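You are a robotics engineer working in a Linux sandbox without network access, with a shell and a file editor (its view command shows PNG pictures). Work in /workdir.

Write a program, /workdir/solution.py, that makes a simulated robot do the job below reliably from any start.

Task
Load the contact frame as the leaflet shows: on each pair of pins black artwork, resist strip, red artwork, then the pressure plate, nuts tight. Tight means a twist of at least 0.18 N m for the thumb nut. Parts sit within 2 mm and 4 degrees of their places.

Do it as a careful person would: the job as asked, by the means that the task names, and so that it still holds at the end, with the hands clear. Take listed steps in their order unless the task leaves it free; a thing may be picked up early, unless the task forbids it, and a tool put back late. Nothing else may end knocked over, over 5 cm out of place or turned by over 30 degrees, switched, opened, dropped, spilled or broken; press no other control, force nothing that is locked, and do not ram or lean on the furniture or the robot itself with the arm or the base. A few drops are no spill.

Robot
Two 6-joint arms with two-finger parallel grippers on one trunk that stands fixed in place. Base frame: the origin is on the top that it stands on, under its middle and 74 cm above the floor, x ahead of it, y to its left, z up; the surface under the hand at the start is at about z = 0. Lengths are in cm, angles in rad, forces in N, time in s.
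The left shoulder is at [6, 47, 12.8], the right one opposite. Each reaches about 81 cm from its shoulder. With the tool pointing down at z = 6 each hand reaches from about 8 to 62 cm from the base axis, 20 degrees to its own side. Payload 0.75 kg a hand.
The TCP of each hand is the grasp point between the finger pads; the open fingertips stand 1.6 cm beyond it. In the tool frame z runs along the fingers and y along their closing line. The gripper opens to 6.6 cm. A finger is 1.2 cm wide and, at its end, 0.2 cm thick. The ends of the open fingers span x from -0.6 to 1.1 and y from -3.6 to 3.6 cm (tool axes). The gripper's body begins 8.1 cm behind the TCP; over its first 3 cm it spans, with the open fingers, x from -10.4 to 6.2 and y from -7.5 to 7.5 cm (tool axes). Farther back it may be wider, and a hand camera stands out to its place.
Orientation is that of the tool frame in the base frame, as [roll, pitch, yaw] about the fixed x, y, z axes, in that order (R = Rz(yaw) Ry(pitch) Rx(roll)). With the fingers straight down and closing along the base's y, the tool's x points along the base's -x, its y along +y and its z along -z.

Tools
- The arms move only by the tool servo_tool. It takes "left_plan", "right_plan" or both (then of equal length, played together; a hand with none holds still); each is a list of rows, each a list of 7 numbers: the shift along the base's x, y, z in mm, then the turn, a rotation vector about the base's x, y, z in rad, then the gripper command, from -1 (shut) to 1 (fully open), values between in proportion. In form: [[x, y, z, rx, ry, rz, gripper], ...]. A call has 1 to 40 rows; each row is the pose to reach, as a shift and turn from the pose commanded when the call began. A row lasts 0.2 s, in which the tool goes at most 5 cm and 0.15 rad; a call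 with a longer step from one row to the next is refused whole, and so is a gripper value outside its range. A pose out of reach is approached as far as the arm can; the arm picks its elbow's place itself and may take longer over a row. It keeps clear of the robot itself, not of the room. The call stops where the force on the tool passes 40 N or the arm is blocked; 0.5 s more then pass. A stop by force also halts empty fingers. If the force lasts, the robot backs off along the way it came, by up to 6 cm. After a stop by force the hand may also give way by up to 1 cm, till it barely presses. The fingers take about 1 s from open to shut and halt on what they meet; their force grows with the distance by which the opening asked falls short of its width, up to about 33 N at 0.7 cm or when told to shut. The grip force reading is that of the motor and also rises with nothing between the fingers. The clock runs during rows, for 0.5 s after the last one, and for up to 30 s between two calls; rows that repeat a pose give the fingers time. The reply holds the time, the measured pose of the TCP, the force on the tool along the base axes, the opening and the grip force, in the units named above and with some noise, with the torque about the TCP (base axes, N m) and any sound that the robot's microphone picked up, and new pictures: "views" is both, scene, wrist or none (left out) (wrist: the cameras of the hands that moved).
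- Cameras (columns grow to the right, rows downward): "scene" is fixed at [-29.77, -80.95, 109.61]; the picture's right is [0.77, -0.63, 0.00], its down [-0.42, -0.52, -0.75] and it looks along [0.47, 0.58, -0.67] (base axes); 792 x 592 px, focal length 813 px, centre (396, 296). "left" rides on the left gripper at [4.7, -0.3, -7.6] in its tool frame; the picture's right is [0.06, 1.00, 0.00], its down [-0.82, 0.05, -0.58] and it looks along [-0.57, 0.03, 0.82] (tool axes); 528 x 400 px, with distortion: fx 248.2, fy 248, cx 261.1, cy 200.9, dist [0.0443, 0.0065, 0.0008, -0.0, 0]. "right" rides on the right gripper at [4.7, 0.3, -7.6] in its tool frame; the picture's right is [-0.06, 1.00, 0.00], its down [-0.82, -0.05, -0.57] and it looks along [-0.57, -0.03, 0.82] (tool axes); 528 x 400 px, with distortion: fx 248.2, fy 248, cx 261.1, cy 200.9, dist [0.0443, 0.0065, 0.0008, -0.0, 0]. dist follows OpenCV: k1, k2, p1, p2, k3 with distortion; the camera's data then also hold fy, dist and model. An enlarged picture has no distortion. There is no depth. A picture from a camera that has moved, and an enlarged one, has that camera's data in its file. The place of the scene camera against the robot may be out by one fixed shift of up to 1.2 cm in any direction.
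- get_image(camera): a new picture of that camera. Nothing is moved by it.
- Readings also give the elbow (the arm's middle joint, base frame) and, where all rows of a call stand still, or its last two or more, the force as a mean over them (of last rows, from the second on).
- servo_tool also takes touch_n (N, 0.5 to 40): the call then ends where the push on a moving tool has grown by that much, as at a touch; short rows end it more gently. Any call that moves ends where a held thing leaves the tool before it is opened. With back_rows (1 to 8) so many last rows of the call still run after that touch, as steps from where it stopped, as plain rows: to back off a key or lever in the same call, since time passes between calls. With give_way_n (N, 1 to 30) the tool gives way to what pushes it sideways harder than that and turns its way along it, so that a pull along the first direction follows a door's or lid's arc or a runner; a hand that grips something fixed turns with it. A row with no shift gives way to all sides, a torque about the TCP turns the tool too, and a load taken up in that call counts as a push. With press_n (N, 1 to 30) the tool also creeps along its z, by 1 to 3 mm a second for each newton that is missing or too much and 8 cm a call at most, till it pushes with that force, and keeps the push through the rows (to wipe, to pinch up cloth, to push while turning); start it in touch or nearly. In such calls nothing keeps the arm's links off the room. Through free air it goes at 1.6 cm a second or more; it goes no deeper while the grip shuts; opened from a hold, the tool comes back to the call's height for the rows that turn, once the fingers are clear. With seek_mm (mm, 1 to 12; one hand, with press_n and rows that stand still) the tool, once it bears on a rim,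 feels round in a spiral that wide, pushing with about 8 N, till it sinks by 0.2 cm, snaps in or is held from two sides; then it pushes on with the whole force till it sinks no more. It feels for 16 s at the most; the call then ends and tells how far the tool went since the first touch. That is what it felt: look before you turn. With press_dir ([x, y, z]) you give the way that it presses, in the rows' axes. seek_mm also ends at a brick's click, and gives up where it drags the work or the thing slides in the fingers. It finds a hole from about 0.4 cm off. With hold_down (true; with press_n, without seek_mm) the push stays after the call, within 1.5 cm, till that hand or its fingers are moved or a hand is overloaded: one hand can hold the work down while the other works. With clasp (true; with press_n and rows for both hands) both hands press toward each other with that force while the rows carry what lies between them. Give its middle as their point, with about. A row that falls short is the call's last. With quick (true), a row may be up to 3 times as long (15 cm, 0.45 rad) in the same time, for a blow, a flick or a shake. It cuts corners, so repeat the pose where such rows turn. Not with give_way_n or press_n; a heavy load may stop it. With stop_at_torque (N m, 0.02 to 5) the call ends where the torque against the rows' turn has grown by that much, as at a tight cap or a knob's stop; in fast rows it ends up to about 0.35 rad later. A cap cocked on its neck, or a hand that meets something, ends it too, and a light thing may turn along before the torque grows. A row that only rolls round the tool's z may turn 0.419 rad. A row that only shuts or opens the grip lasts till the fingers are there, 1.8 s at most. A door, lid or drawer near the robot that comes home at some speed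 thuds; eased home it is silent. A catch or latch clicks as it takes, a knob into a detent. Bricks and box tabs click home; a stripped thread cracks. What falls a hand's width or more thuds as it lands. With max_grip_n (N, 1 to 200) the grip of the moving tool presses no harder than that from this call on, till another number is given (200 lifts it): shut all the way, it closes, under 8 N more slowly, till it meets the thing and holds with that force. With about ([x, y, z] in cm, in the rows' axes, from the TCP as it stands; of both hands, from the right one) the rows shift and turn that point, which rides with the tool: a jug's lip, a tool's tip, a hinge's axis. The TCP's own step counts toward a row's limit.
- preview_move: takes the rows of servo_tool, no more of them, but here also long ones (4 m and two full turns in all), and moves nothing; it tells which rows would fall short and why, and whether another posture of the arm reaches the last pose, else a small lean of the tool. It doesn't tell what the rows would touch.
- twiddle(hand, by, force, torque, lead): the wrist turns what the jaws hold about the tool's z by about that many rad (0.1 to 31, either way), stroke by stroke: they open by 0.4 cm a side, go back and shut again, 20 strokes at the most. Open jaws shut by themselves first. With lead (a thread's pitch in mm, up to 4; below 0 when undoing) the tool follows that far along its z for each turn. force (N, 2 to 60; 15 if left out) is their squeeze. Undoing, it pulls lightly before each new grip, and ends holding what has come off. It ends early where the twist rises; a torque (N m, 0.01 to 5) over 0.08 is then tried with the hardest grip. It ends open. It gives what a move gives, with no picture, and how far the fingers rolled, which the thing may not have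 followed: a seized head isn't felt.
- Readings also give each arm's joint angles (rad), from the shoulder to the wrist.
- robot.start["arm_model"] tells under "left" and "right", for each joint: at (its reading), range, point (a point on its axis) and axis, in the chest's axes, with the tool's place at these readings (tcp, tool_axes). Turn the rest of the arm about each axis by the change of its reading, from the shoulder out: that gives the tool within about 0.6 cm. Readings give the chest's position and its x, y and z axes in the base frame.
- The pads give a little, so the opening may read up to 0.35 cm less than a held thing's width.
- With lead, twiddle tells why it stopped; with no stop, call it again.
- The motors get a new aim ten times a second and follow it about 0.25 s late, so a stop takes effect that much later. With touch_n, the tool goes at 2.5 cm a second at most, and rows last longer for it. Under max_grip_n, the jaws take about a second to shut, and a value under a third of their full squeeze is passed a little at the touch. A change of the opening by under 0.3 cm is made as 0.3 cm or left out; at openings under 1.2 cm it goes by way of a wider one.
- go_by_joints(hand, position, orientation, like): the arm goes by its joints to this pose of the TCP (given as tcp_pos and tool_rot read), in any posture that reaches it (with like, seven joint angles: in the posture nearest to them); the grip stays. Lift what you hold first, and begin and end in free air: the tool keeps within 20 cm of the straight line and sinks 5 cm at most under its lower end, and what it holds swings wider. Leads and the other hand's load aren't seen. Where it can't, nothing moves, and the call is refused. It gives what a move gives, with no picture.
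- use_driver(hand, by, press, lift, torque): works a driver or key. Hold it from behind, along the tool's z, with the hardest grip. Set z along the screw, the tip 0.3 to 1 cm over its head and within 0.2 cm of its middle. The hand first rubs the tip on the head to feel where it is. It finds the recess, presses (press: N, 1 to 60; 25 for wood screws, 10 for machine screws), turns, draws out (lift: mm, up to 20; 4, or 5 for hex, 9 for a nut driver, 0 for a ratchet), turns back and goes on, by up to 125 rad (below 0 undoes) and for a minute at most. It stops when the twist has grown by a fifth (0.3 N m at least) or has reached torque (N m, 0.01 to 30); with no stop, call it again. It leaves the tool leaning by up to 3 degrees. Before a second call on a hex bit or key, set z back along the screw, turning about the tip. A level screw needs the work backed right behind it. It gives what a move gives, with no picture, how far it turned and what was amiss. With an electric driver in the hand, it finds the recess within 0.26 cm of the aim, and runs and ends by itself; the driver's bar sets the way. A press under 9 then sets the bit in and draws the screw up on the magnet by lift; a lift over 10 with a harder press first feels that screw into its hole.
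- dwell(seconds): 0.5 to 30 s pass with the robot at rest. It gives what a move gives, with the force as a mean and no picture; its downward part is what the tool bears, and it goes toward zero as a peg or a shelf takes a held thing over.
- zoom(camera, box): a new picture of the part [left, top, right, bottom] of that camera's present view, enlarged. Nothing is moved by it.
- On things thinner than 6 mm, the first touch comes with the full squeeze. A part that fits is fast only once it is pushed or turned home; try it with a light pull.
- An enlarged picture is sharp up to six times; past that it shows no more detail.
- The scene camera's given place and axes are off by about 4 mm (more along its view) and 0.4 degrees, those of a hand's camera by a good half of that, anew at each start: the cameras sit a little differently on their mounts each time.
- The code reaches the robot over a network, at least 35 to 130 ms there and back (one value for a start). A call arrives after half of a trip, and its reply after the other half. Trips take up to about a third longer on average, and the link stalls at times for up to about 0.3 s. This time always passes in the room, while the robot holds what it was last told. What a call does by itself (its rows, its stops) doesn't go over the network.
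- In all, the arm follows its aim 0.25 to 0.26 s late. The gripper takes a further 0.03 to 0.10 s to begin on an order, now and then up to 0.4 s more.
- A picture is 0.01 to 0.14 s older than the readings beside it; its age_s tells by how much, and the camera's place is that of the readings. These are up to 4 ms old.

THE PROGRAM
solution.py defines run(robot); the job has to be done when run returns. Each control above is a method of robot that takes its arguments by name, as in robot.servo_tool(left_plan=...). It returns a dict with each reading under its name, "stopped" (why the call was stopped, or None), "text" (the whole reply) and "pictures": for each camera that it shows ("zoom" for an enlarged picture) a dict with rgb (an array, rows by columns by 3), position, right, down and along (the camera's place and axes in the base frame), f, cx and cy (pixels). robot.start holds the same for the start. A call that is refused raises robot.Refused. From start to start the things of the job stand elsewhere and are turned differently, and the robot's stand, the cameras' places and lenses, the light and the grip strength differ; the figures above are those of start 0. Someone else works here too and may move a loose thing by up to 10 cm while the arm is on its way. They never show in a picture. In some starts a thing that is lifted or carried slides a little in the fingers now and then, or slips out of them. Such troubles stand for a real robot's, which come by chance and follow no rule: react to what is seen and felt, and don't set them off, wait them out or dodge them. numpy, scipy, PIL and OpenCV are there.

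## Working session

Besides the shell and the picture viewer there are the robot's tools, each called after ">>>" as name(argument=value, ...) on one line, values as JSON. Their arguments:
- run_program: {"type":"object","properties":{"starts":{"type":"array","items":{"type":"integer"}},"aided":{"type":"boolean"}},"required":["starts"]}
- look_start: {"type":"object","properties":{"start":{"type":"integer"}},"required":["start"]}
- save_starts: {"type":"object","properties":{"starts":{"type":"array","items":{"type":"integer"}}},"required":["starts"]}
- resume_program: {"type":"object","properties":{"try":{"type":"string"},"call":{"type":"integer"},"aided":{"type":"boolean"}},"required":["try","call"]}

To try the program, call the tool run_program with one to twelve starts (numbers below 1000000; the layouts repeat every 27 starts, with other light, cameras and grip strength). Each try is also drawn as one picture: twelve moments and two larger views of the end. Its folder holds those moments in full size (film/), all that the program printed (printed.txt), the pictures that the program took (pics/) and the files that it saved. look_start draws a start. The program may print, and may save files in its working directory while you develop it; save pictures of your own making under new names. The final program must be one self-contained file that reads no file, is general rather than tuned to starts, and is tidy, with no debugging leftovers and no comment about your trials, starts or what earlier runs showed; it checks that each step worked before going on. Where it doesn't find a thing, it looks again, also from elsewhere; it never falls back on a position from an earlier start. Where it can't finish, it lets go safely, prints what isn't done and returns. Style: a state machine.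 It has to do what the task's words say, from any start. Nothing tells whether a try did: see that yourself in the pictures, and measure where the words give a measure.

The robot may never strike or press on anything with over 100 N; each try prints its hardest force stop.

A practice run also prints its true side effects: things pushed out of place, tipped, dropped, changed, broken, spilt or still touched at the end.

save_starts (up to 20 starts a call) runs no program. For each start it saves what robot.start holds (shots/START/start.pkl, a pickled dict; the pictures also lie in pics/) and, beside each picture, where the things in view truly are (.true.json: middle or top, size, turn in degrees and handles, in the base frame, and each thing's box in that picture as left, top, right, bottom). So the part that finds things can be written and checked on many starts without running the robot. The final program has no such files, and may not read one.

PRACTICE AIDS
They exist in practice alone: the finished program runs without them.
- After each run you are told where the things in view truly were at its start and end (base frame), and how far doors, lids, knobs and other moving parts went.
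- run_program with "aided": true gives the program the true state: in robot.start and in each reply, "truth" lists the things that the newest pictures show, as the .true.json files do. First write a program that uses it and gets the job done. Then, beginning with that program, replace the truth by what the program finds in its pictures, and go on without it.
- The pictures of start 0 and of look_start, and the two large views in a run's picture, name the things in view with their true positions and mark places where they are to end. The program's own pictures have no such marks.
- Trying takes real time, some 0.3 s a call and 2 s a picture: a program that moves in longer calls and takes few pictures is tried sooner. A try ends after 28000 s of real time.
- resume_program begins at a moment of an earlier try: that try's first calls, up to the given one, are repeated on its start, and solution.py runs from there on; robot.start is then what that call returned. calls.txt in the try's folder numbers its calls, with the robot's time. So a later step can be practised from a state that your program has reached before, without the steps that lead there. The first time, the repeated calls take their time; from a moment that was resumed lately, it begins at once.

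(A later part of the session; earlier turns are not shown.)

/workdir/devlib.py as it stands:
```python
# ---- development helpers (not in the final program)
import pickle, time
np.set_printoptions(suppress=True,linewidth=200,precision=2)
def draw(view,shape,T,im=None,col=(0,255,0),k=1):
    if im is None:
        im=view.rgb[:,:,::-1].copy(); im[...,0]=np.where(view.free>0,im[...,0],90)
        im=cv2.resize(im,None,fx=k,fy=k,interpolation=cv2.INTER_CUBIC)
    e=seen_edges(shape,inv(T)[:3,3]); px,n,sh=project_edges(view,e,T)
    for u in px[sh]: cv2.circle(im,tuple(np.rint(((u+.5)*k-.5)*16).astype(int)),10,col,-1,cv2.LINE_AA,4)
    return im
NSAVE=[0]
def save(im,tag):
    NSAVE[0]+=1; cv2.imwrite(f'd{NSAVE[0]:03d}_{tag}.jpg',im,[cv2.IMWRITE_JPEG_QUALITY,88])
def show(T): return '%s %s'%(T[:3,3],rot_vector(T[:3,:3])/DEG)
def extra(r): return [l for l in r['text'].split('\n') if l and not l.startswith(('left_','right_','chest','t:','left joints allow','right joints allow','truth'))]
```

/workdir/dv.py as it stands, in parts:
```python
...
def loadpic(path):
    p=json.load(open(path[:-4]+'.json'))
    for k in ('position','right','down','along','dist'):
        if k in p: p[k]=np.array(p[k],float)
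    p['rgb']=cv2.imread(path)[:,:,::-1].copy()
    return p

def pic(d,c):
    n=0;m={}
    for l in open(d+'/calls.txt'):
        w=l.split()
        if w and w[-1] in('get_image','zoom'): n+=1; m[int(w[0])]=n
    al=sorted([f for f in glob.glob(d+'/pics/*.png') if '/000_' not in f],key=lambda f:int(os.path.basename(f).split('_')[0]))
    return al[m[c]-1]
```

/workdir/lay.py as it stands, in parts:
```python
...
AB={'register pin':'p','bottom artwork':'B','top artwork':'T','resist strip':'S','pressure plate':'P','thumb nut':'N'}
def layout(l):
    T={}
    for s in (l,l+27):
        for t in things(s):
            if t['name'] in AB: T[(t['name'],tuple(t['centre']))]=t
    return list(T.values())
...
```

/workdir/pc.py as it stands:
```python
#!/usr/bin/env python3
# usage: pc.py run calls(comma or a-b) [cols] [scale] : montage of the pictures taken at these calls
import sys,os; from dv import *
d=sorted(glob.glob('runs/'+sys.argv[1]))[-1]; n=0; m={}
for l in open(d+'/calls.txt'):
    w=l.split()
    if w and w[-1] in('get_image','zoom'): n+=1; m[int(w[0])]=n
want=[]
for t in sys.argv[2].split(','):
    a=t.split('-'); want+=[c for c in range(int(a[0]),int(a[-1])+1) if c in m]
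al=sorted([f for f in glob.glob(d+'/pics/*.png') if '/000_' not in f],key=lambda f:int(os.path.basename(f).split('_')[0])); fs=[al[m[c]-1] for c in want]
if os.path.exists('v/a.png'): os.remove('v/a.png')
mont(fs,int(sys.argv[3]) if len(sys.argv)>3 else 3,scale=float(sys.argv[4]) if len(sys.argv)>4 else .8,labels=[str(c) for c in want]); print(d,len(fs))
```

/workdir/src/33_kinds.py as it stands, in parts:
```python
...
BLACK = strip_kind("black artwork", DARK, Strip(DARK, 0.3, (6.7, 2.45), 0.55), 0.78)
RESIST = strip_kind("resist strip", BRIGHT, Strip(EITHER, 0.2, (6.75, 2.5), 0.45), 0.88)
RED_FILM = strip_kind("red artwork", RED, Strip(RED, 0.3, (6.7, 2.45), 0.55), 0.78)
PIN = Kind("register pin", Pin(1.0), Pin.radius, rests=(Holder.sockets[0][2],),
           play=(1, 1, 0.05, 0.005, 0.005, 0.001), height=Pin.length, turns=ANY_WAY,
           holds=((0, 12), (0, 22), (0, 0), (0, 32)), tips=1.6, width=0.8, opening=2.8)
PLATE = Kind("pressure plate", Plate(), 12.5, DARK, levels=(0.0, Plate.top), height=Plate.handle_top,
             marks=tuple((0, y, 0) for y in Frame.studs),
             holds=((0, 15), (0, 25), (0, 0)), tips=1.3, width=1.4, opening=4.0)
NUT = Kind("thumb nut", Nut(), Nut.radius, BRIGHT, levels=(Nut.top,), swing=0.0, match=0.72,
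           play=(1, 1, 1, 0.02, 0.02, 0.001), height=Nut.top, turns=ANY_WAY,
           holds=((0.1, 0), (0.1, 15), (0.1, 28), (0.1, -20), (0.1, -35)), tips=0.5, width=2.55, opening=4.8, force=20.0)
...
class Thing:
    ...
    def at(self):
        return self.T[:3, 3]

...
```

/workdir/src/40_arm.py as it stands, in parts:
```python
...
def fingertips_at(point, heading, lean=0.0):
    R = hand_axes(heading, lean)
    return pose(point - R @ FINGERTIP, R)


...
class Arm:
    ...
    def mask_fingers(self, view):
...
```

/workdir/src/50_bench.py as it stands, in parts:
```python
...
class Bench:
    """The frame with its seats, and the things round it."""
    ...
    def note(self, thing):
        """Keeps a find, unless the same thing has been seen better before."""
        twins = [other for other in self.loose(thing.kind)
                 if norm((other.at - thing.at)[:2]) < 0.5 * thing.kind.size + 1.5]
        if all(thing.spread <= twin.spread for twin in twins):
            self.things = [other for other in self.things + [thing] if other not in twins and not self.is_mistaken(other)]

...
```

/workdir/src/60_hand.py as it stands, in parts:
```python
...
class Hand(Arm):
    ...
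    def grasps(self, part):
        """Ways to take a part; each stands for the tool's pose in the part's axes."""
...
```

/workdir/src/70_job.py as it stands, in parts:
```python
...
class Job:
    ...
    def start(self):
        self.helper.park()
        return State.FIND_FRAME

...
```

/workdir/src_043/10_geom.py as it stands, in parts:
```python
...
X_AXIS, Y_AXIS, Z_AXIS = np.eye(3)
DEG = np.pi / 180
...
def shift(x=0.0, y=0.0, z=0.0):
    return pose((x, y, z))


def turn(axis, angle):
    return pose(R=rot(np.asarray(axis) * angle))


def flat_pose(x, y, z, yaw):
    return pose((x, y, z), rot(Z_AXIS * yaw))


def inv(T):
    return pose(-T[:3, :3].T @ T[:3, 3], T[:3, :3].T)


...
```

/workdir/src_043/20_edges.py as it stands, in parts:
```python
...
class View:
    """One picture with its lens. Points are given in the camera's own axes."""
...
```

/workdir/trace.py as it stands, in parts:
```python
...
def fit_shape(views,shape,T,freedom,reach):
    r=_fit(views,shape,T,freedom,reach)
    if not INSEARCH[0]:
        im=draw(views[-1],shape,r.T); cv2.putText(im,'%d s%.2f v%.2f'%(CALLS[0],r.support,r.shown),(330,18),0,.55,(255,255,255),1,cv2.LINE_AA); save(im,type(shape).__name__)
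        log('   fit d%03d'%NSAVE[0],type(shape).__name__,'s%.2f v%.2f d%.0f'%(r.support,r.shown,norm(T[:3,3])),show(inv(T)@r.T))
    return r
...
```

View /workdir/v/a.png

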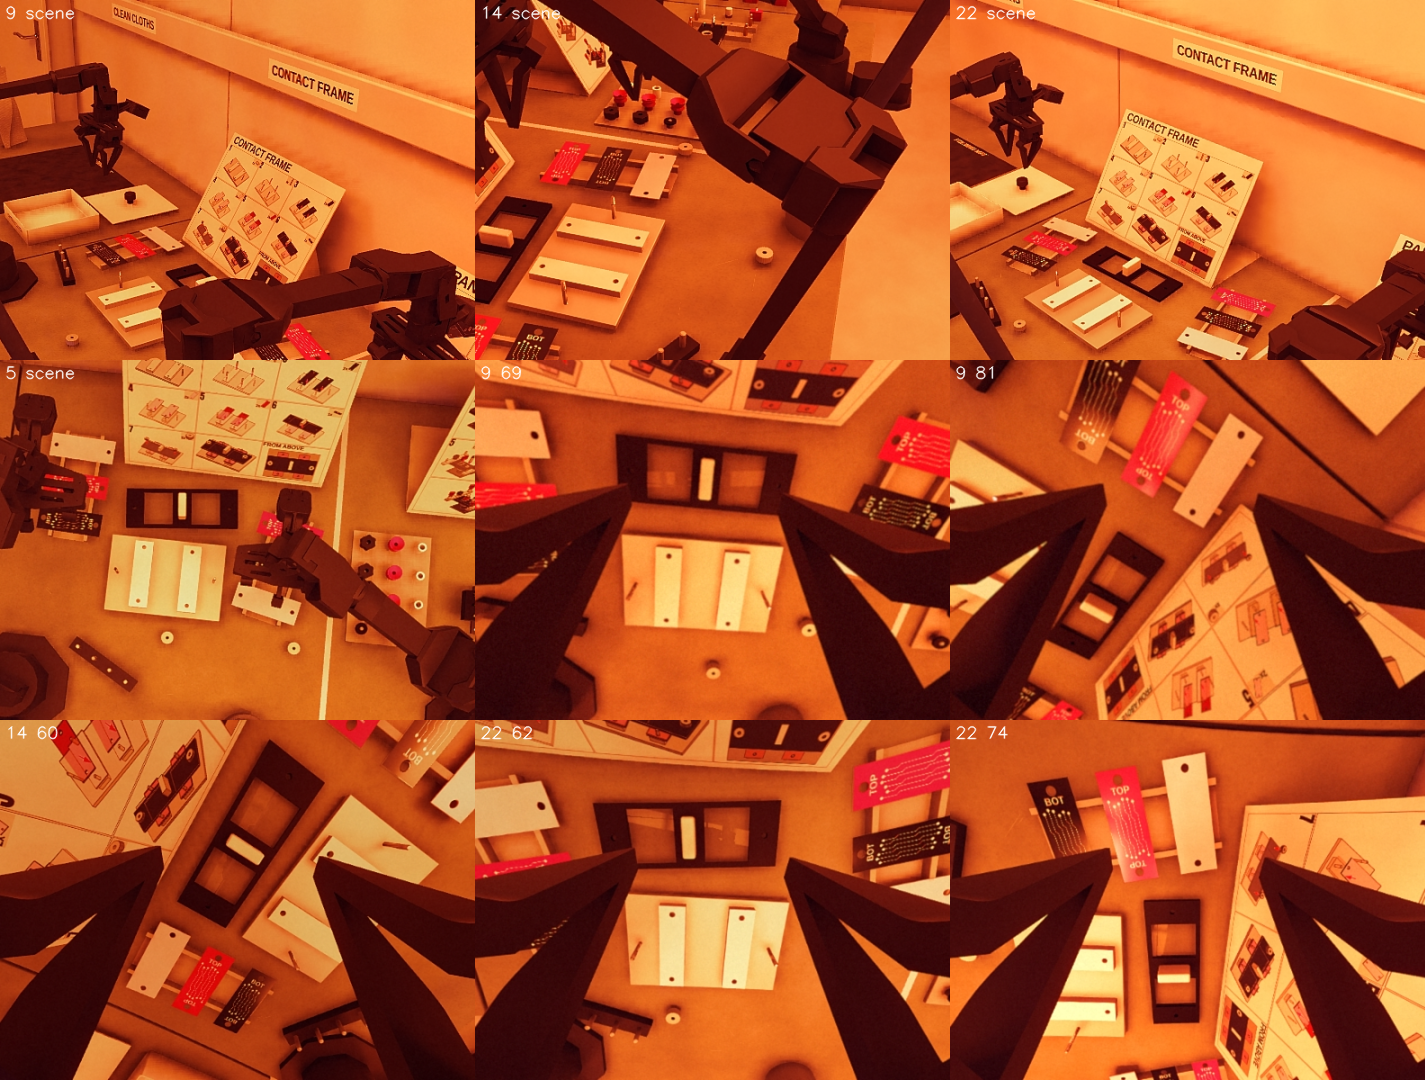

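```bash
cd /workdir && for f in runs/0[34]*/log.txt; do awk -v f=$f '/^\[[0-9]+\] (PICK|PLACE|PASS_ON|SCREW)/{s=$0} /REPLY.*left the tool/{print f, substr($0,1,40), "<-", substr(s,1,70)}' $f; done; echo; ls -d runs/0[34]* | wc -l; n=$(grep -n -m1 "TROUBLE the thumb" runs/049_start22/log.txt | cut -d: -f1); sed -n "$((n-16)),$((n+12))p" runs/049_start22/log.txt | cut -c1-170; grep -n "PICK t\|TROUBLE\|first_allowed.*tips\[5" runs/049_start22/log.txt | sed -n '10,50p' | cut -c1-140
```

```text
runs/041_start1/log.txt [955] REPLY stopped in row 20 (left hand <- [663] PLACE t=696 left ('pressure plate', (0, 0, 3.1999999999999997)) 
runs/041_start3/log.txt [821] REPLY stopped in row 11 (left hand <- [780] PLACE t=872 left ('black artwork', (0, 5.0, 2.4)) 
runs/042_start1/log.txt [256] REPLY stopped in row 3 (left hand) <- [254] PLACE t=252 left ('black artwork', (0, -5.0, 2.4)) 
runs/042_start3/log.txt [1060] REPLY stopped in row 1 (left hand <- [893] SCREW t=937 left  
runs/042_start3/log.txt [1087] REPLY stopped in row 2 (left hand <- [1063] SCREW t=1197 left  
runs/042_start3/log.txt [1125] REPLY stopped in row 2 (left hand <- [1101] SCREW t=1243 left  
runs/042_start3/log.txt [1165] REPLY stopped in row 2 (left hand <- [1139] SCREW t=1286 left  
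runs/042_start3/log.txt [1201] REPLY stopped in row 2 (left hand <- [1179] SCREW t=1332 left  
runs/043_start1/log.txt [352] REPLY stopped in row 1 (left hand) <- [338] PICK t=351 left ('resist strip', (0, 5.0, 2.6999999999999997)) r
runs/043_start3/log.txt [466] REPLY stopped in row 14 (left hand <- [463] PLACE t=447 left ('pressure plate', (0, 0, 3.1999999999999997)) 
runs/043_start3/log.txt [810] REPLY stopped in row 40 (left hand <- [790] SCREW t=1073 left  
runs/043_start7/log.txt [795] REPLY stopped in row 40 (left hand <- [779] SCREW t=1016 left  
runs/044_start8/log.txt [227] REPLY stopped in row 4 (left hand) <- 
runs/049_start14/log.txt [460] REPLY stopped in row 1 (left hand) <- [448] PICK t=472 left ('red artwork', (0, 5.0, 2.9)) red artwork(44.3,
runs/049_start23/log.txt [436] REPLY stopped in row 3 (left hand) <- [434] PLACE t=418 left ('red artwork', (0, 5.0, 2.9)) 
runs/049_start5/log.txt [350] REPLY stopped in row 8 (left hand) <- [333] PLACE t=344 left ('black artwork', (0, 5.0, 2.4)) 

39
[1093]    settle miss 0.11 0.16
[1094]    set_fingers (0, 200) -> 2.45 tips[30.35  7.08  4.74]
[1097]    knurl -4.2 truth 168.0
[1098]    roll 2.46 q6 2.47 tw 0.19 open 2.48 [30.34  7.11  4.69]
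[1099]    knurl 5.7 truth 168.0
[1100]    roll 2.28 q6 2.29 tw 0.08 open 2.39 [30.16  6.81  4.47]
[1101]    knurl -0.4 truth 168.0
[1102]    roll 2.10 q6 2.11 tw 0.04 open 2.29 [29.94  6.61  4.25]
[1103]    knurl -0.8 truth 168.0
[1103]    tighten None
[1104] REPLY stopped in row 4 (left hand): the torque grew by the amount asked; the commanded pose is now the measured one ['stops so far: 4, the hardest at 40 N']
[1104]    roll -2.65 q6 1.83 tw -0.03 open 0.00 [28.8   6.06  4.1 ]
[1105]    set_fingers (4.0,) -> 4.0 tips[29.28  5.95  4.22]
[1109]    fit d151 Nut s0.20 v0.62 d11 [-0.15 -0.17 -0.06] [-0.04  0.04 -0.  ]
[1109]    sight RAISED the thumb nut is not seen at [28.8  6.1  4. ]
[1109] RECOVER t=1371 left  
[1109] TROUBLE the thumb nut is not seen at [28.8  6.1  4. ]
[1111] SCREW t=1374 left  
[1112]    first_allowed left n22 k0 cost0.0 tips[30.7 16.8 15.1] head-60 lean15
[1115]    fit d152 Frame s0.82 v0.87 d26 [ 0.02 -0.02 -0.03] [0.11 0.   0.21]
[1119]    fit d153 Nut s0.81 v1.00 d13 [ 0.03 -0.04 -0.22] [ 0.01 -0.06 -0.  ]
[1119]    sight nut at [30.45  7.28  4.08]
[1124]    fit d154 Nut s0.81 v1.00 d11 [-0.01  0.02 -0.11] [ 0.09 -0.07 -0.  ]
[1124]    sight nut at [30.44  7.29  4.02]
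[1125]    settle miss 0.02 0.02
[1126]    set_fingers (0, 200) -> 2.51 tips[30.46  7.14  4.53]
[1129]    knurl -4.2 truth -176.0
[1130]    roll 2.46 q6 2.48 tw 0.10 open 2.45 [30.45  7.41  4.45]
[1131]    knurl 6.2 truth -176.0
242:[453] PICK t=458 left ('red artwork', (0, 5.0, 2.9)) red artwork(55.0,-5.8,1.40|-75)
243:[454]    first_allowed left n1 k0 cost9.6 tips[53.6 -0.8  1. ] head105 lean30
244:[457]    first_allowed right n8 k0 cost3.7 tips[53.1 -9.9 22.7] head-120 lean28
249:[464]    first_allowed right n6 k3 cost1.4 tips[54.  -7.8  8.9] head-120 lean28
255:[472]    first_allowed right n5 k4 cost1.4 tips[53.6 -8.7 14.8] head-120 lean28
263:[479] TROUBLE the red artwork is not seen at [55.  -5.8  1.4]
267:[485] PICK t=491 left ('red artwork', (0, 5.0, 2.9)) red artwork(54.9,-5.8,1.40|-75)
268:[486]    first_allowed left n1 k0 cost9.7 tips[53.6 -0.7  1. ] head105 lean30
275:[508] TROUBLE the left hand stopped: stopped in row 1 (left hand): the force on the tool passed its limit at 40 N (the readings are from
279:[515] PICK t=526 left ('red artwork', (0, 5.0, 2.9)) red artwork(55.0,-5.8,1.40|-75)
280:[516]    first_allowed left n1 k0 cost9.9 tips[53.6 -0.8  1. ] head105 lean30
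287:[538] TROUBLE the left hand stopped: stopped in row 1 (left hand): the force on the tool passed its limit at 40 N (the readings are from
291:[545] PICK t=562 left ('red artwork', (0, 5.0, 2.9)) red artwork(54.9,-5.8,1.40|-75)
292:[546]    first_allowed left n1 k0 cost10.1 tips[53.6 -0.7  1. ] head105 lean30
299:[566] TROUBLE the left hand stopped: stopped in row 1 (left hand): the force on the tool passed its limit at 40 N (the readings are from
303:[573] PICK t=595 left ('red artwork', (0, 5.0, 2.9)) red artwork(54.9,-5.8,1.40|-75)
304:[574]    first_allowed left n1 k0 cost9.9 tips[53.5 -0.8  1. ] head105 lean30
311:[596] TROUBLE the left hand stopped: stopped in row 1 (left hand): the force on the tool passed its limit at 40 N (the readings are from
315:[603] PICK t=631 left ('red artwork', (0, 5.0, 2.9)) red artwork(54.9,-5.8,1.40|-74)
316:[604]    first_allowed left n2 k0 cost10.0 tips[53.4 -0.8  1. ] head106 lean30
322:[619] TROUBLE the left hand is held off [53.1  0.3  2.3]
326:[626] PICK t=660 left ('red artwork', (0, 5.0, 2.9)) red artwork(54.9,-5.8,1.40|-74)
327:[627]    first_allowed left n2 k0 cost10.3 tips[53.5 -0.8  1. ] head106 lean30
333:[642] TROUBLE the left hand is held off [53.1  0.2  2.3]
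337:[649] PICK t=689 left ('red artwork', (0, 5.0, 2.9)) red artwork(54.9,-5.8,1.40|-74)
338:[650]    first_allowed left n2 k0 cost9.0 tips[53.4 -0.8  1. ] head106 lean30
344:[665] TROUBLE the left hand is held off [53.2  0.2  2.3]
348:[672] PICK t=716 left ('red artwork', (0, 5.0, 2.9)) red artwork(54.9,-5.8,1.40|-74)
349:[673]    first_allowed left n2 k0 cost11.2 tips[53.5 -0.8  1. ] head106 lean30
368:[716] PICK t=758 left ('pressure plate', (0, 0, 3.1999999999999997)) pressure plate(46.8,20.2,0.00|4)
388:[757] PICK t=800 left ('thumb nut', (0, -10.0, 4.0)) thumb nut(16.0,22.2,0.00|-0)
410:[799] PICK t=834 left ('thumb nut', (0, 10.0, 4.0)) thumb nut(21.0,-13.1,0.00|-0)
601:[1109] TROUBLE the thumb nut is not seen at [28.8  6.1  4. ]
```

```bash
cd /workdir && sed -n '/^\[104[0-9]\]\|^\[10[5-9][0-9]\]\|^\[11[3-9][0-9]\]/p' runs/049_start22/log.txt | grep -v "fit d" | cut -c1-130 | tail -90; python3 pc.py 049_start22 '1096-1109' 4 0.65
```

```text
[1041]    sight nut at [30.5  27.3   4.05]
[1044]    settle miss 0.06 0.05
[1045]    set_fingers (0, 200) -> 2.45 tips[30.6  27.12  4.49]
[1048]    knurl 1.1 truth -82.0
[1049]    roll 2.47 q6 2.49 tw 0.25 open 2.45 [30.55 27.24  4.45]
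[1050]    knurl -5.4 truth -84.0
[1051]    roll 2.30 q6 2.30 tw 0.08 open 2.45 [30.5 27.   4.4]
[1052]    knurl 5.0 truth -85.0
[1053]    roll 2.11 q6 2.13 tw 0.15 open 2.42 [30.42 26.77  4.33]
[1054]    knurl 0.1 truth -85.0
[1054]    tighten 0.25238779810037393
[1055]    set_fingers (4.0,) -> 4.0 tips[30.37 26.67  4.24]
[1056] SCREW t=1310 left  
[1057]    first_allowed left n22 k0 cost0.0 tips[30.7 16.8 15.1] head-60 lean15
[1065]    sight nut at [30.36  7.27  4.14]
[1070]    sight nut at [30.34  7.29  4.1 ]
[1071]    settle miss 0.04 0.07
[1072]    set_fingers (0, 200) -> 2.48 tips[30.36  7.12  4.37]
[1075]    knurl 0.2 truth -52.0
[1076]    roll 2.46 q6 2.47 tw 0.11 open 2.45 [30.36  7.35  4.25]
[1077]    knurl -7.0 truth -55.0
[1078]    roll 2.28 q6 2.29 tw 0.04 open 2.42 [30.36  7.34  4.22]
[1079]    knurl -5.8 truth -64.0
[1079]    tighten None
[1080] REPLY stopped in row 20 (left hand): the torque grew by the amount asked; the commanded pose is now the measured one ['stop
[1080]    roll -2.65 q6 0.03 tw -0.06 open 2.45 [30.31  7.39  4.12]
[1081]    set_fingers (4.0,) -> 4.03 tips[30.19  7.54  4.13]
[1085]    sight nut at [30.36  7.33  4.01]
[1093]    settle miss 0.11 0.16
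[1094]    set_fingers (0, 200) -> 2.45 tips[30.35  7.08  4.74]
[1097]    knurl -4.2 truth 168.0
[1098]    roll 2.46 q6 2.47 tw 0.19 open 2.48 [30.34  7.11  4.69]
[1099]    knurl 5.7 truth 168.0
[1130]    roll 2.46 q6 2.48 tw 0.10 open 2.45 [30.45  7.41  4.45]
[1131]    knurl 6.2 truth -176.0
[1132]    roll 2.28 q6 2.31 tw 0.28 open 2.45 [30.47  7.43  4.4 ]
[1133]    knurl -2.6 truth -180.0
[1134]    roll 2.11 q6 2.13 tw 0.20 open 2.48 [30.49  7.43  4.35]
[1135]    knurl 1.0 truth 174.0
[1135]    tighten 0.2827932309067656
[1136]    set_fingers (4.0,) -> 3.97 tips[30.42  7.17  4.19]
[1137] SCREW t=1401 left  
[1138]    first_allowed left n22 k0 cost0.0 tips[30.7 16.8 15.1] head-60 lean15
[1146]    sight nut at [30.51 27.26  4.11]
[1151]    sight nut at [30.49 27.31  4.01]
[1152]    settle miss 0.06 0.03
[1153]    set_fingers (0, 200) -> 2.45 tips[30.61 27.05  4.49]
[1156]    knurl -2.3 truth -84.0
[1157]    roll 2.47 q6 2.50 tw 0.22 open 2.45 [30.54 27.21  4.43]
[1158]    knurl 7.0 truth -85.0
[1159]    roll 2.30 q6 2.31 tw 0.06 open 2.45 [30.5  26.95  4.42]
[1160]    knurl 2.9 truth -85.0
[1160]    tighten 0.21817797318727464
[1161]    set_fingers (4.0,) -> 3.97 tips[30.45 26.71  4.32]
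[1165]    sight nut at [30.48 27.31  4.  ]
[1166]    settle miss 0.04 0.10
[1167]    set_fingers (0, 200) -> 2.45 tips[30.57 27.11  4.64]
[1170]    knurl -2.3 truth -85.0
[1171]    roll 2.45 q6 2.48 tw 0.19 open 2.48 [30.51 27.2   4.59]
[1172]    knurl 7.0 truth -85.0
[1173]    roll 2.29 q6 2.30 tw 0.05 open 2.45 [30.48 26.96  4.57]
[1174]    knurl 2.5 truth -85.0
[1174]    tighten 0.1949700705373102
[1175]    set_fingers (4.0,) -> 3.94 tips[30.49 26.76  4.45]
[1179]    sight nut at [30.47 27.33  4.  ]
[1180]    settle miss 0.06 0.05
[1181]    set_fingers (0, 200) -> 2.45 tips[30.54 27.13  4.46]
[1184]    knurl -2.5 truth -85.0
[1185]    roll 2.43 q6 2.46 tw 0.23 open 2.48 [30.5  27.21  4.43]
[1186]    knurl 6.7 truth -85.0
[1187]    roll 2.26 q6 2.27 tw 0.02 open 2.45 [30.47 26.95  4.44]
[1188]    knurl 2.5 truth -85.0
[1188]    tighten 0.23205746967338736
[1189]    set_fingers (4.0,) -> 4.03 tips[30.5  26.79  4.34]
[1190] INSPECT t=1446 left  
[1190] LEAVE t=1446 left  
runs/049_start22 7
```

View /workdir/v/a.png

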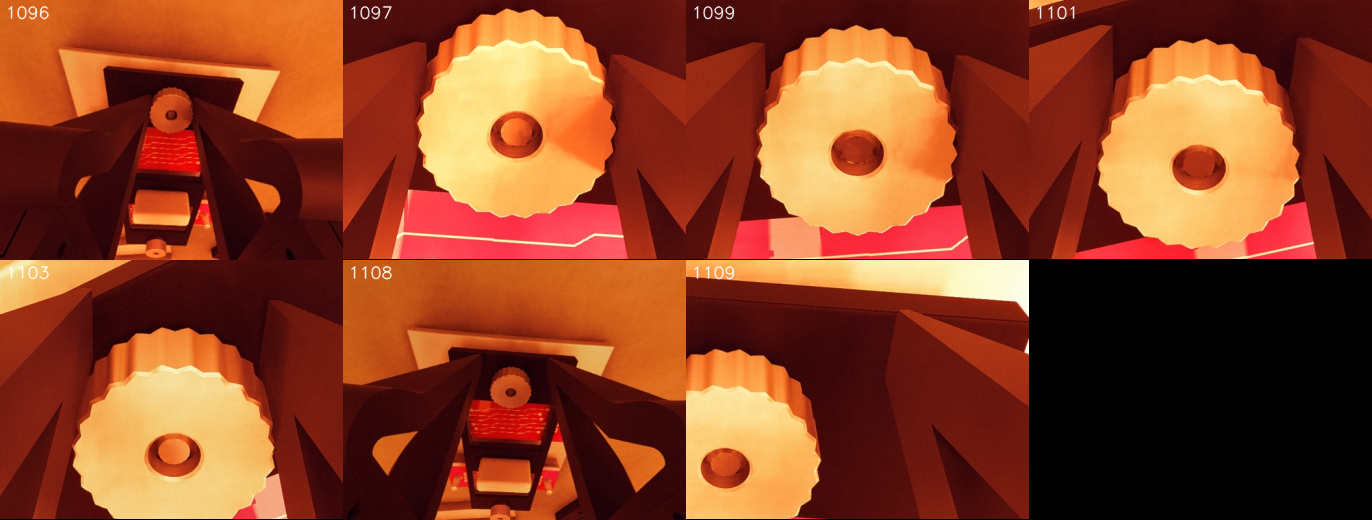

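```bash
cd /workdir && cat lib.py | head -30; cat lay.py; cat > t_slide.py <<'P'
from lib import *
from dv import pic, loadpic, mont
import time
st=pickle.load(open('shots/5/start.pkl','rb'))
class R: start=st
arm=Arm(R,'left'); arm.opening=4.94
d='runs/049_start5'
def view(c): return arm.mask_fingers(View(loadpic(pic(d,c))))
hold=fingertips_at(np.array([-2,0,-.4]),0,20*DEG)
T=inv(arm.calibration.mount)@inv(hold)
fr=(0.2, 0.1, 0.1, 0.03, 0.06, 0.03)
f0=fit_shape([view(284)],BLACK.shape,T,fr,.4); print(f0.support,show(inv(T)@f0.T))
for c in (289,292,298,309,340):
    v=view(c); t=time.time(); res=[]
    for x,z,p in product((-1.2,-.6,0,.6,1.2),(-.5,0,.5),(-10,0,10)):
        S=shift(x-2,0,z)@turn(Y_AXIS,p*DEG)@shift(2)
        f=fit_shape([v],BLACK.shape,f0.T@S,fr,.35); res.append((f.support,(x,z,p),show(inv(f0.T)@f.T)))
    res.sort(reverse=True); print(c,time.time()-t)
    for r in res[:3]+res[6:7]+res[12:13]: print('   ',r)
P
python3 t_slide.py
```

```text
import glob as _g
exec(''.join(open(f).read()+'\n' for f in sorted(_g.glob('/workdir/src/*.py')))+open('/workdir/devlib.py').read())
from dv import *
import json,os
def runpics(run):
    """call number -> View of a run's pictures"""
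    d=sorted(_g.glob('/workdir/runs/'+run))[-1]; cs=[int(l.split()[0]) for l in open(d+'/calls.txt') if l.split() and l.split()[-1] in('get_image','zoom')]
    al=sorted([f for f in _g.glob(d+'/pics/*.png') if '/000_' not in f],key=lambda f:int(os.path.basename(f).split('_')[0]))
    return dict(zip(cs,al))
def loadview(f):
    p=json.load(open(f[:-4]+'.json')); p['rgb']=cv2.imread(f)[:,:,::-1].copy(); return View(p)
def maskv(v,side,opening,mount=None):
    class A: pass
    a=A(); a.FINGER=Arm.FINGER; a.opening=opening; a.calibration=A()
    s=1 if side=='left' else -1
    a.calibration.mount=pose((4.7,-.3*s,-7.6),Rotation.from_matrix(np.c_[[.06*s,1,0],[-.82,.05*s,-.58],[-.57,.03*s,.82]]).as_matrix())
    return Arm.mask_fingers(a,v)
import json,glob,numpy as np,pickle
def things(s):
    T={}
    for f in glob.glob(f'shots/{s}/pics/*.true.json'):
        for t in json.load(open(f))['things']:
            T[(t['name'],tuple(t['centre']))]=t
    return list(T.values())
AB={'register pin':'p','bottom artwork':'B','top artwork':'T','resist strip':'S','pressure plate':'P','thumb nut':'N'}
def layout(l):
    T={}
    for s in (l,l+27):
        for t in things(s):
            if t['name'] in AB: T[(t['name'],tuple(t['centre']))]=t
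    return list(T.values())
if __name__=='__main__':
  for l in range(27):
    L=layout(l); o=f'{l:2d} '
    g=lambda k:[t for t in L if AB[t['name']]==k]
    p=np.array([t['centre'][:2] for t in g('p')])
    o+='H(%.0f,%.0f|%d n%d) '%(*p.mean(0),g('p')[0]['yaw'],len(p)) if len(p) else 'H? '
    for k in 'BST':
        for t in sorted(g(k),key=lambda t:-t['centre'][1]):
            if t['centre'][1]<20 or k=='S': o+='%s(%.0f,%.0f|%d) '%(k,*t['centre'][:2],t['yaw'])
    for k in 'PN':
        for t in g(k): o+='%s(%.0f,%.0f%s) '%(k,*t['centre'][:2],'|%d'%t['yaw'] if k=='P' else '')
    print(o)
0.8549021040402227 [-0.17 -0.21  0.14] [-0.24 -0.44 -0.28]
289 0.7371325492858887
    (np.float64(0.9171194953530797), (0, 0.5, 10), '[ 0.04  0.01 -0.23] [-0.6   5.22  0.06]')
    (np.float64(0.9120043666264992), (0, 0, 10), '[ 0.04  0.01 -0.23] [-0.57  5.17  0.05]')
    (np.float64(0.9118654282791936), (-0.6, 0.5, 0), '[ 0.04  0.01 -0.22] [-0.61  5.23  0.06]')
    (np.float64(0.9116769486814869), (-0.6, 0, 0), '[ 0.04  0.01 -0.23] [-0.57  5.16  0.05]')
    (np.float64(0.7255865583193395), (0, -0.5, 0), '[ 0.37  0.01 -0.39] [0.03 6.5  0.1 ]')
292 0.7079153060913086
    (np.float64(0.8300488622268086), (0, 0.5, 10), '[ 0.01  0.01 -0.22] [-0.56  5.29  0.08]')
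    (np.float64(0.8273776650603345), (0, 0, 10), '[ 0.01  0.01 -0.23] [-0.42  5.27  0.07]')
    (np.float64(0.7969014549723793), (-0.6, 0, 0), '[ 0.    0.01 -0.22] [-0.88  5.2   0.1 ]')
    (np.float64(0.7325131157852418), (-1.2, 0, 0), '[-1.16  0.02 -0.14] [-1.46  5.43  0.14]')
    (np.float64(0.6741742316293287), (-0.6, 0, 10), '[-0.82  0.02 -0.19] [-1.22  5.63  0.1 ]')
298 0.7041277885437012
    (np.float64(0.8476175479490736), (0, 0.5, 10), '[ 0.03  0.01 -0.22] [-0.89  5.27  0.09]')
    (np.float64(0.847474382457458), (0, 0, 10), '[ 0.03  0.01 -0.23] [-0.92  5.23  0.09]')
    (np.float64(0.8471051575998881), (-0.6, 0, 0), '[ 0.03  0.01 -0.22] [-0.84  5.21  0.09]')
    (np.float64(0.8042684273887049), (0, -0.5, 10), '[ 0.03  0.01 -0.25] [-0.22  5.39  0.04]')
    (np.float64(0.692190580205704), (-1.2, -0.5, 0), '[-0.88  0.02 -0.17] [-1.62  5.26  0.12]')
309 0.6982438564300537
    (np.float64(0.8870718734531285), (0, 0, 10), '[-0.01  0.01 -0.44] [-0.09  9.89  0.09]')
    (np.float64(0.886883026709512), (-0.6, -0.5, 0), '[-0.01  0.01 -0.45] [-0.06  9.84  0.09]')
    (np.float64(0.8864224021388389), (0, -0.5, 10), '[-0.01  0.01 -0.45] [-0.03  9.84  0.08]')
    (np.float64(0.7970044923166244), (-1.2, -0.5, 0), '[-0.    0.01 -0.46] [-0.09  9.83  0.09]')
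    (np.float64(0.6850118187620642), (0.6, -0.5, 10), '[ 0.41  0.01 -0.64] [ 0.24 11.33  0.09]')
340 0.7085511684417725
    (np.float64(0.9872826139671652), (-1.2, 0, 0), '[-0.01  0.01 -0.4 ] [-0.42  7.63  0.19]')
    (np.float64(0.9872700348897218), (-1.2, -0.5, -10), '[-0.01  0.01 -0.4 ] [-0.4   7.62  0.19]')
    (np.float64(0.9872421206196734), (0, 0, 0), '[-0.01  0.01 -0.4 ] [-0.4   7.67  0.19]')
    (np.float64(0.9819235045898379), (0, 0, 10), '[-0.01  0.01 -0.4 ] [-0.32  7.64  0.18]')
    (np.float64(0.7962866568493109), (0.6, -0.5, 10), '[ 0.19  0.01 -0.52] [-0.14  8.47  0.16]')
```

```bash
cd /workdir && cat > t_reach.py <<'P'
from lib import *
from lay import layout, AB
KN={'B':BLACK,'S':RESIST,'T':RED_FILM,'P':PLATE,'N':NUT,'p':PIN}
for l in range(27):
    st=pickle.load(open(f'shots/{l}/start.pkl','rb'))
    class R: start=st
    b=Bench(); b.frame.T=flat_pose(31,19,0,0)
    H=[Hand(R,s,b) for s in('left','right')]
    for t in layout(l):
        k=KN[AB[t['name']]]; z={PIN:.4,NUT:0,PLATE:0}.get(k,1.4)
        b.note(Thing(k,flat_pose(*t['centre'][:2],z,(t['yaw']+(90 if k is not NUT else 0))*DEG)))
    o=''
    for t in b.things:
        c=[h.grasps(t) for h in H]; c=[x[0].cost if x else 99 for x in c]
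        if c[0]>2.5: o+=' %s(%.0f,%.0f) %.1f/%.1f'%(t.kind.name[:3],*t.at[:2],*c)
    print(l,H[0].chain.shoulder,o)
P
python3 t_reach.py
```

```text
0 [ 6.   47.   12.78]  red(46,-9) 99.0/0.5
1 [ 5.99 46.99 12.79]  red(46,-6) 2.8/0.5 thu(34,-15) 2.9/0.0
2 [ 6.02 47.01 12.8 ]  red(47,-9) 99.0/0.5 thu(10,-4) 2.8/1.4
3 [ 5.99 47.01 12.78] 
4 [ 6.   47.   12.82]  red(49,-4) 2.8/0.8
5 [ 5.99 47.01 12.8 ] 
6 [ 5.99 46.99 12.81]  red(51,-6) 99.0/0.6 thu(36,-16) 2.9/0.0
7 [ 5.99 47.   12.79] 
8 [ 6.  47.  12.8]  red(48,-4) 2.7/0.6 thu(40,-15) 5.7/0.0
9 [ 6.01 47.01 12.8 ]  bla(46,-8) 3.2/0.5 red(53,-9) 99.0/0.7
10 [ 6.01 47.   12.79]  red(46,-6) 2.9/0.5
11 [ 6.   47.01 12.8 ] 
12 [ 6.01 46.99 12.81] 
13 [ 6.   47.   12.81] 
14 [ 5.99 46.99 12.8 ] 
15 [ 6.01 47.   12.8 ] 
16 [ 6.01 47.01 12.81]  red(49,-7) 3.6/0.4
17 [ 6.01 46.99 12.78] 
18 [ 6.  47.  12.8] 
19 [ 6.   47.01 12.8 ]  thu(46,-14) 99.0/0.0
20 [ 5.99 46.99 12.78]  thu(50,-14) 99.0/0.0
21 [ 5.99 47.   12.8 ]  red(48,-6) 2.9/0.4
22 [ 5.99 47.   12.81]  red(56,-4) 3.3/99.0
23 [ 5.99 46.99 12.78]  thu(50,-5) 3.0/1.1
24 [ 6.   47.01 12.8 ]  red(48,-4) 2.7/0.6 thu(43,-16) 99.0/0.0
25 [ 6.   46.98 12.81]  red(47,-9) 3.3/0.4
26 [ 6.   47.01 12.8 ] 
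```

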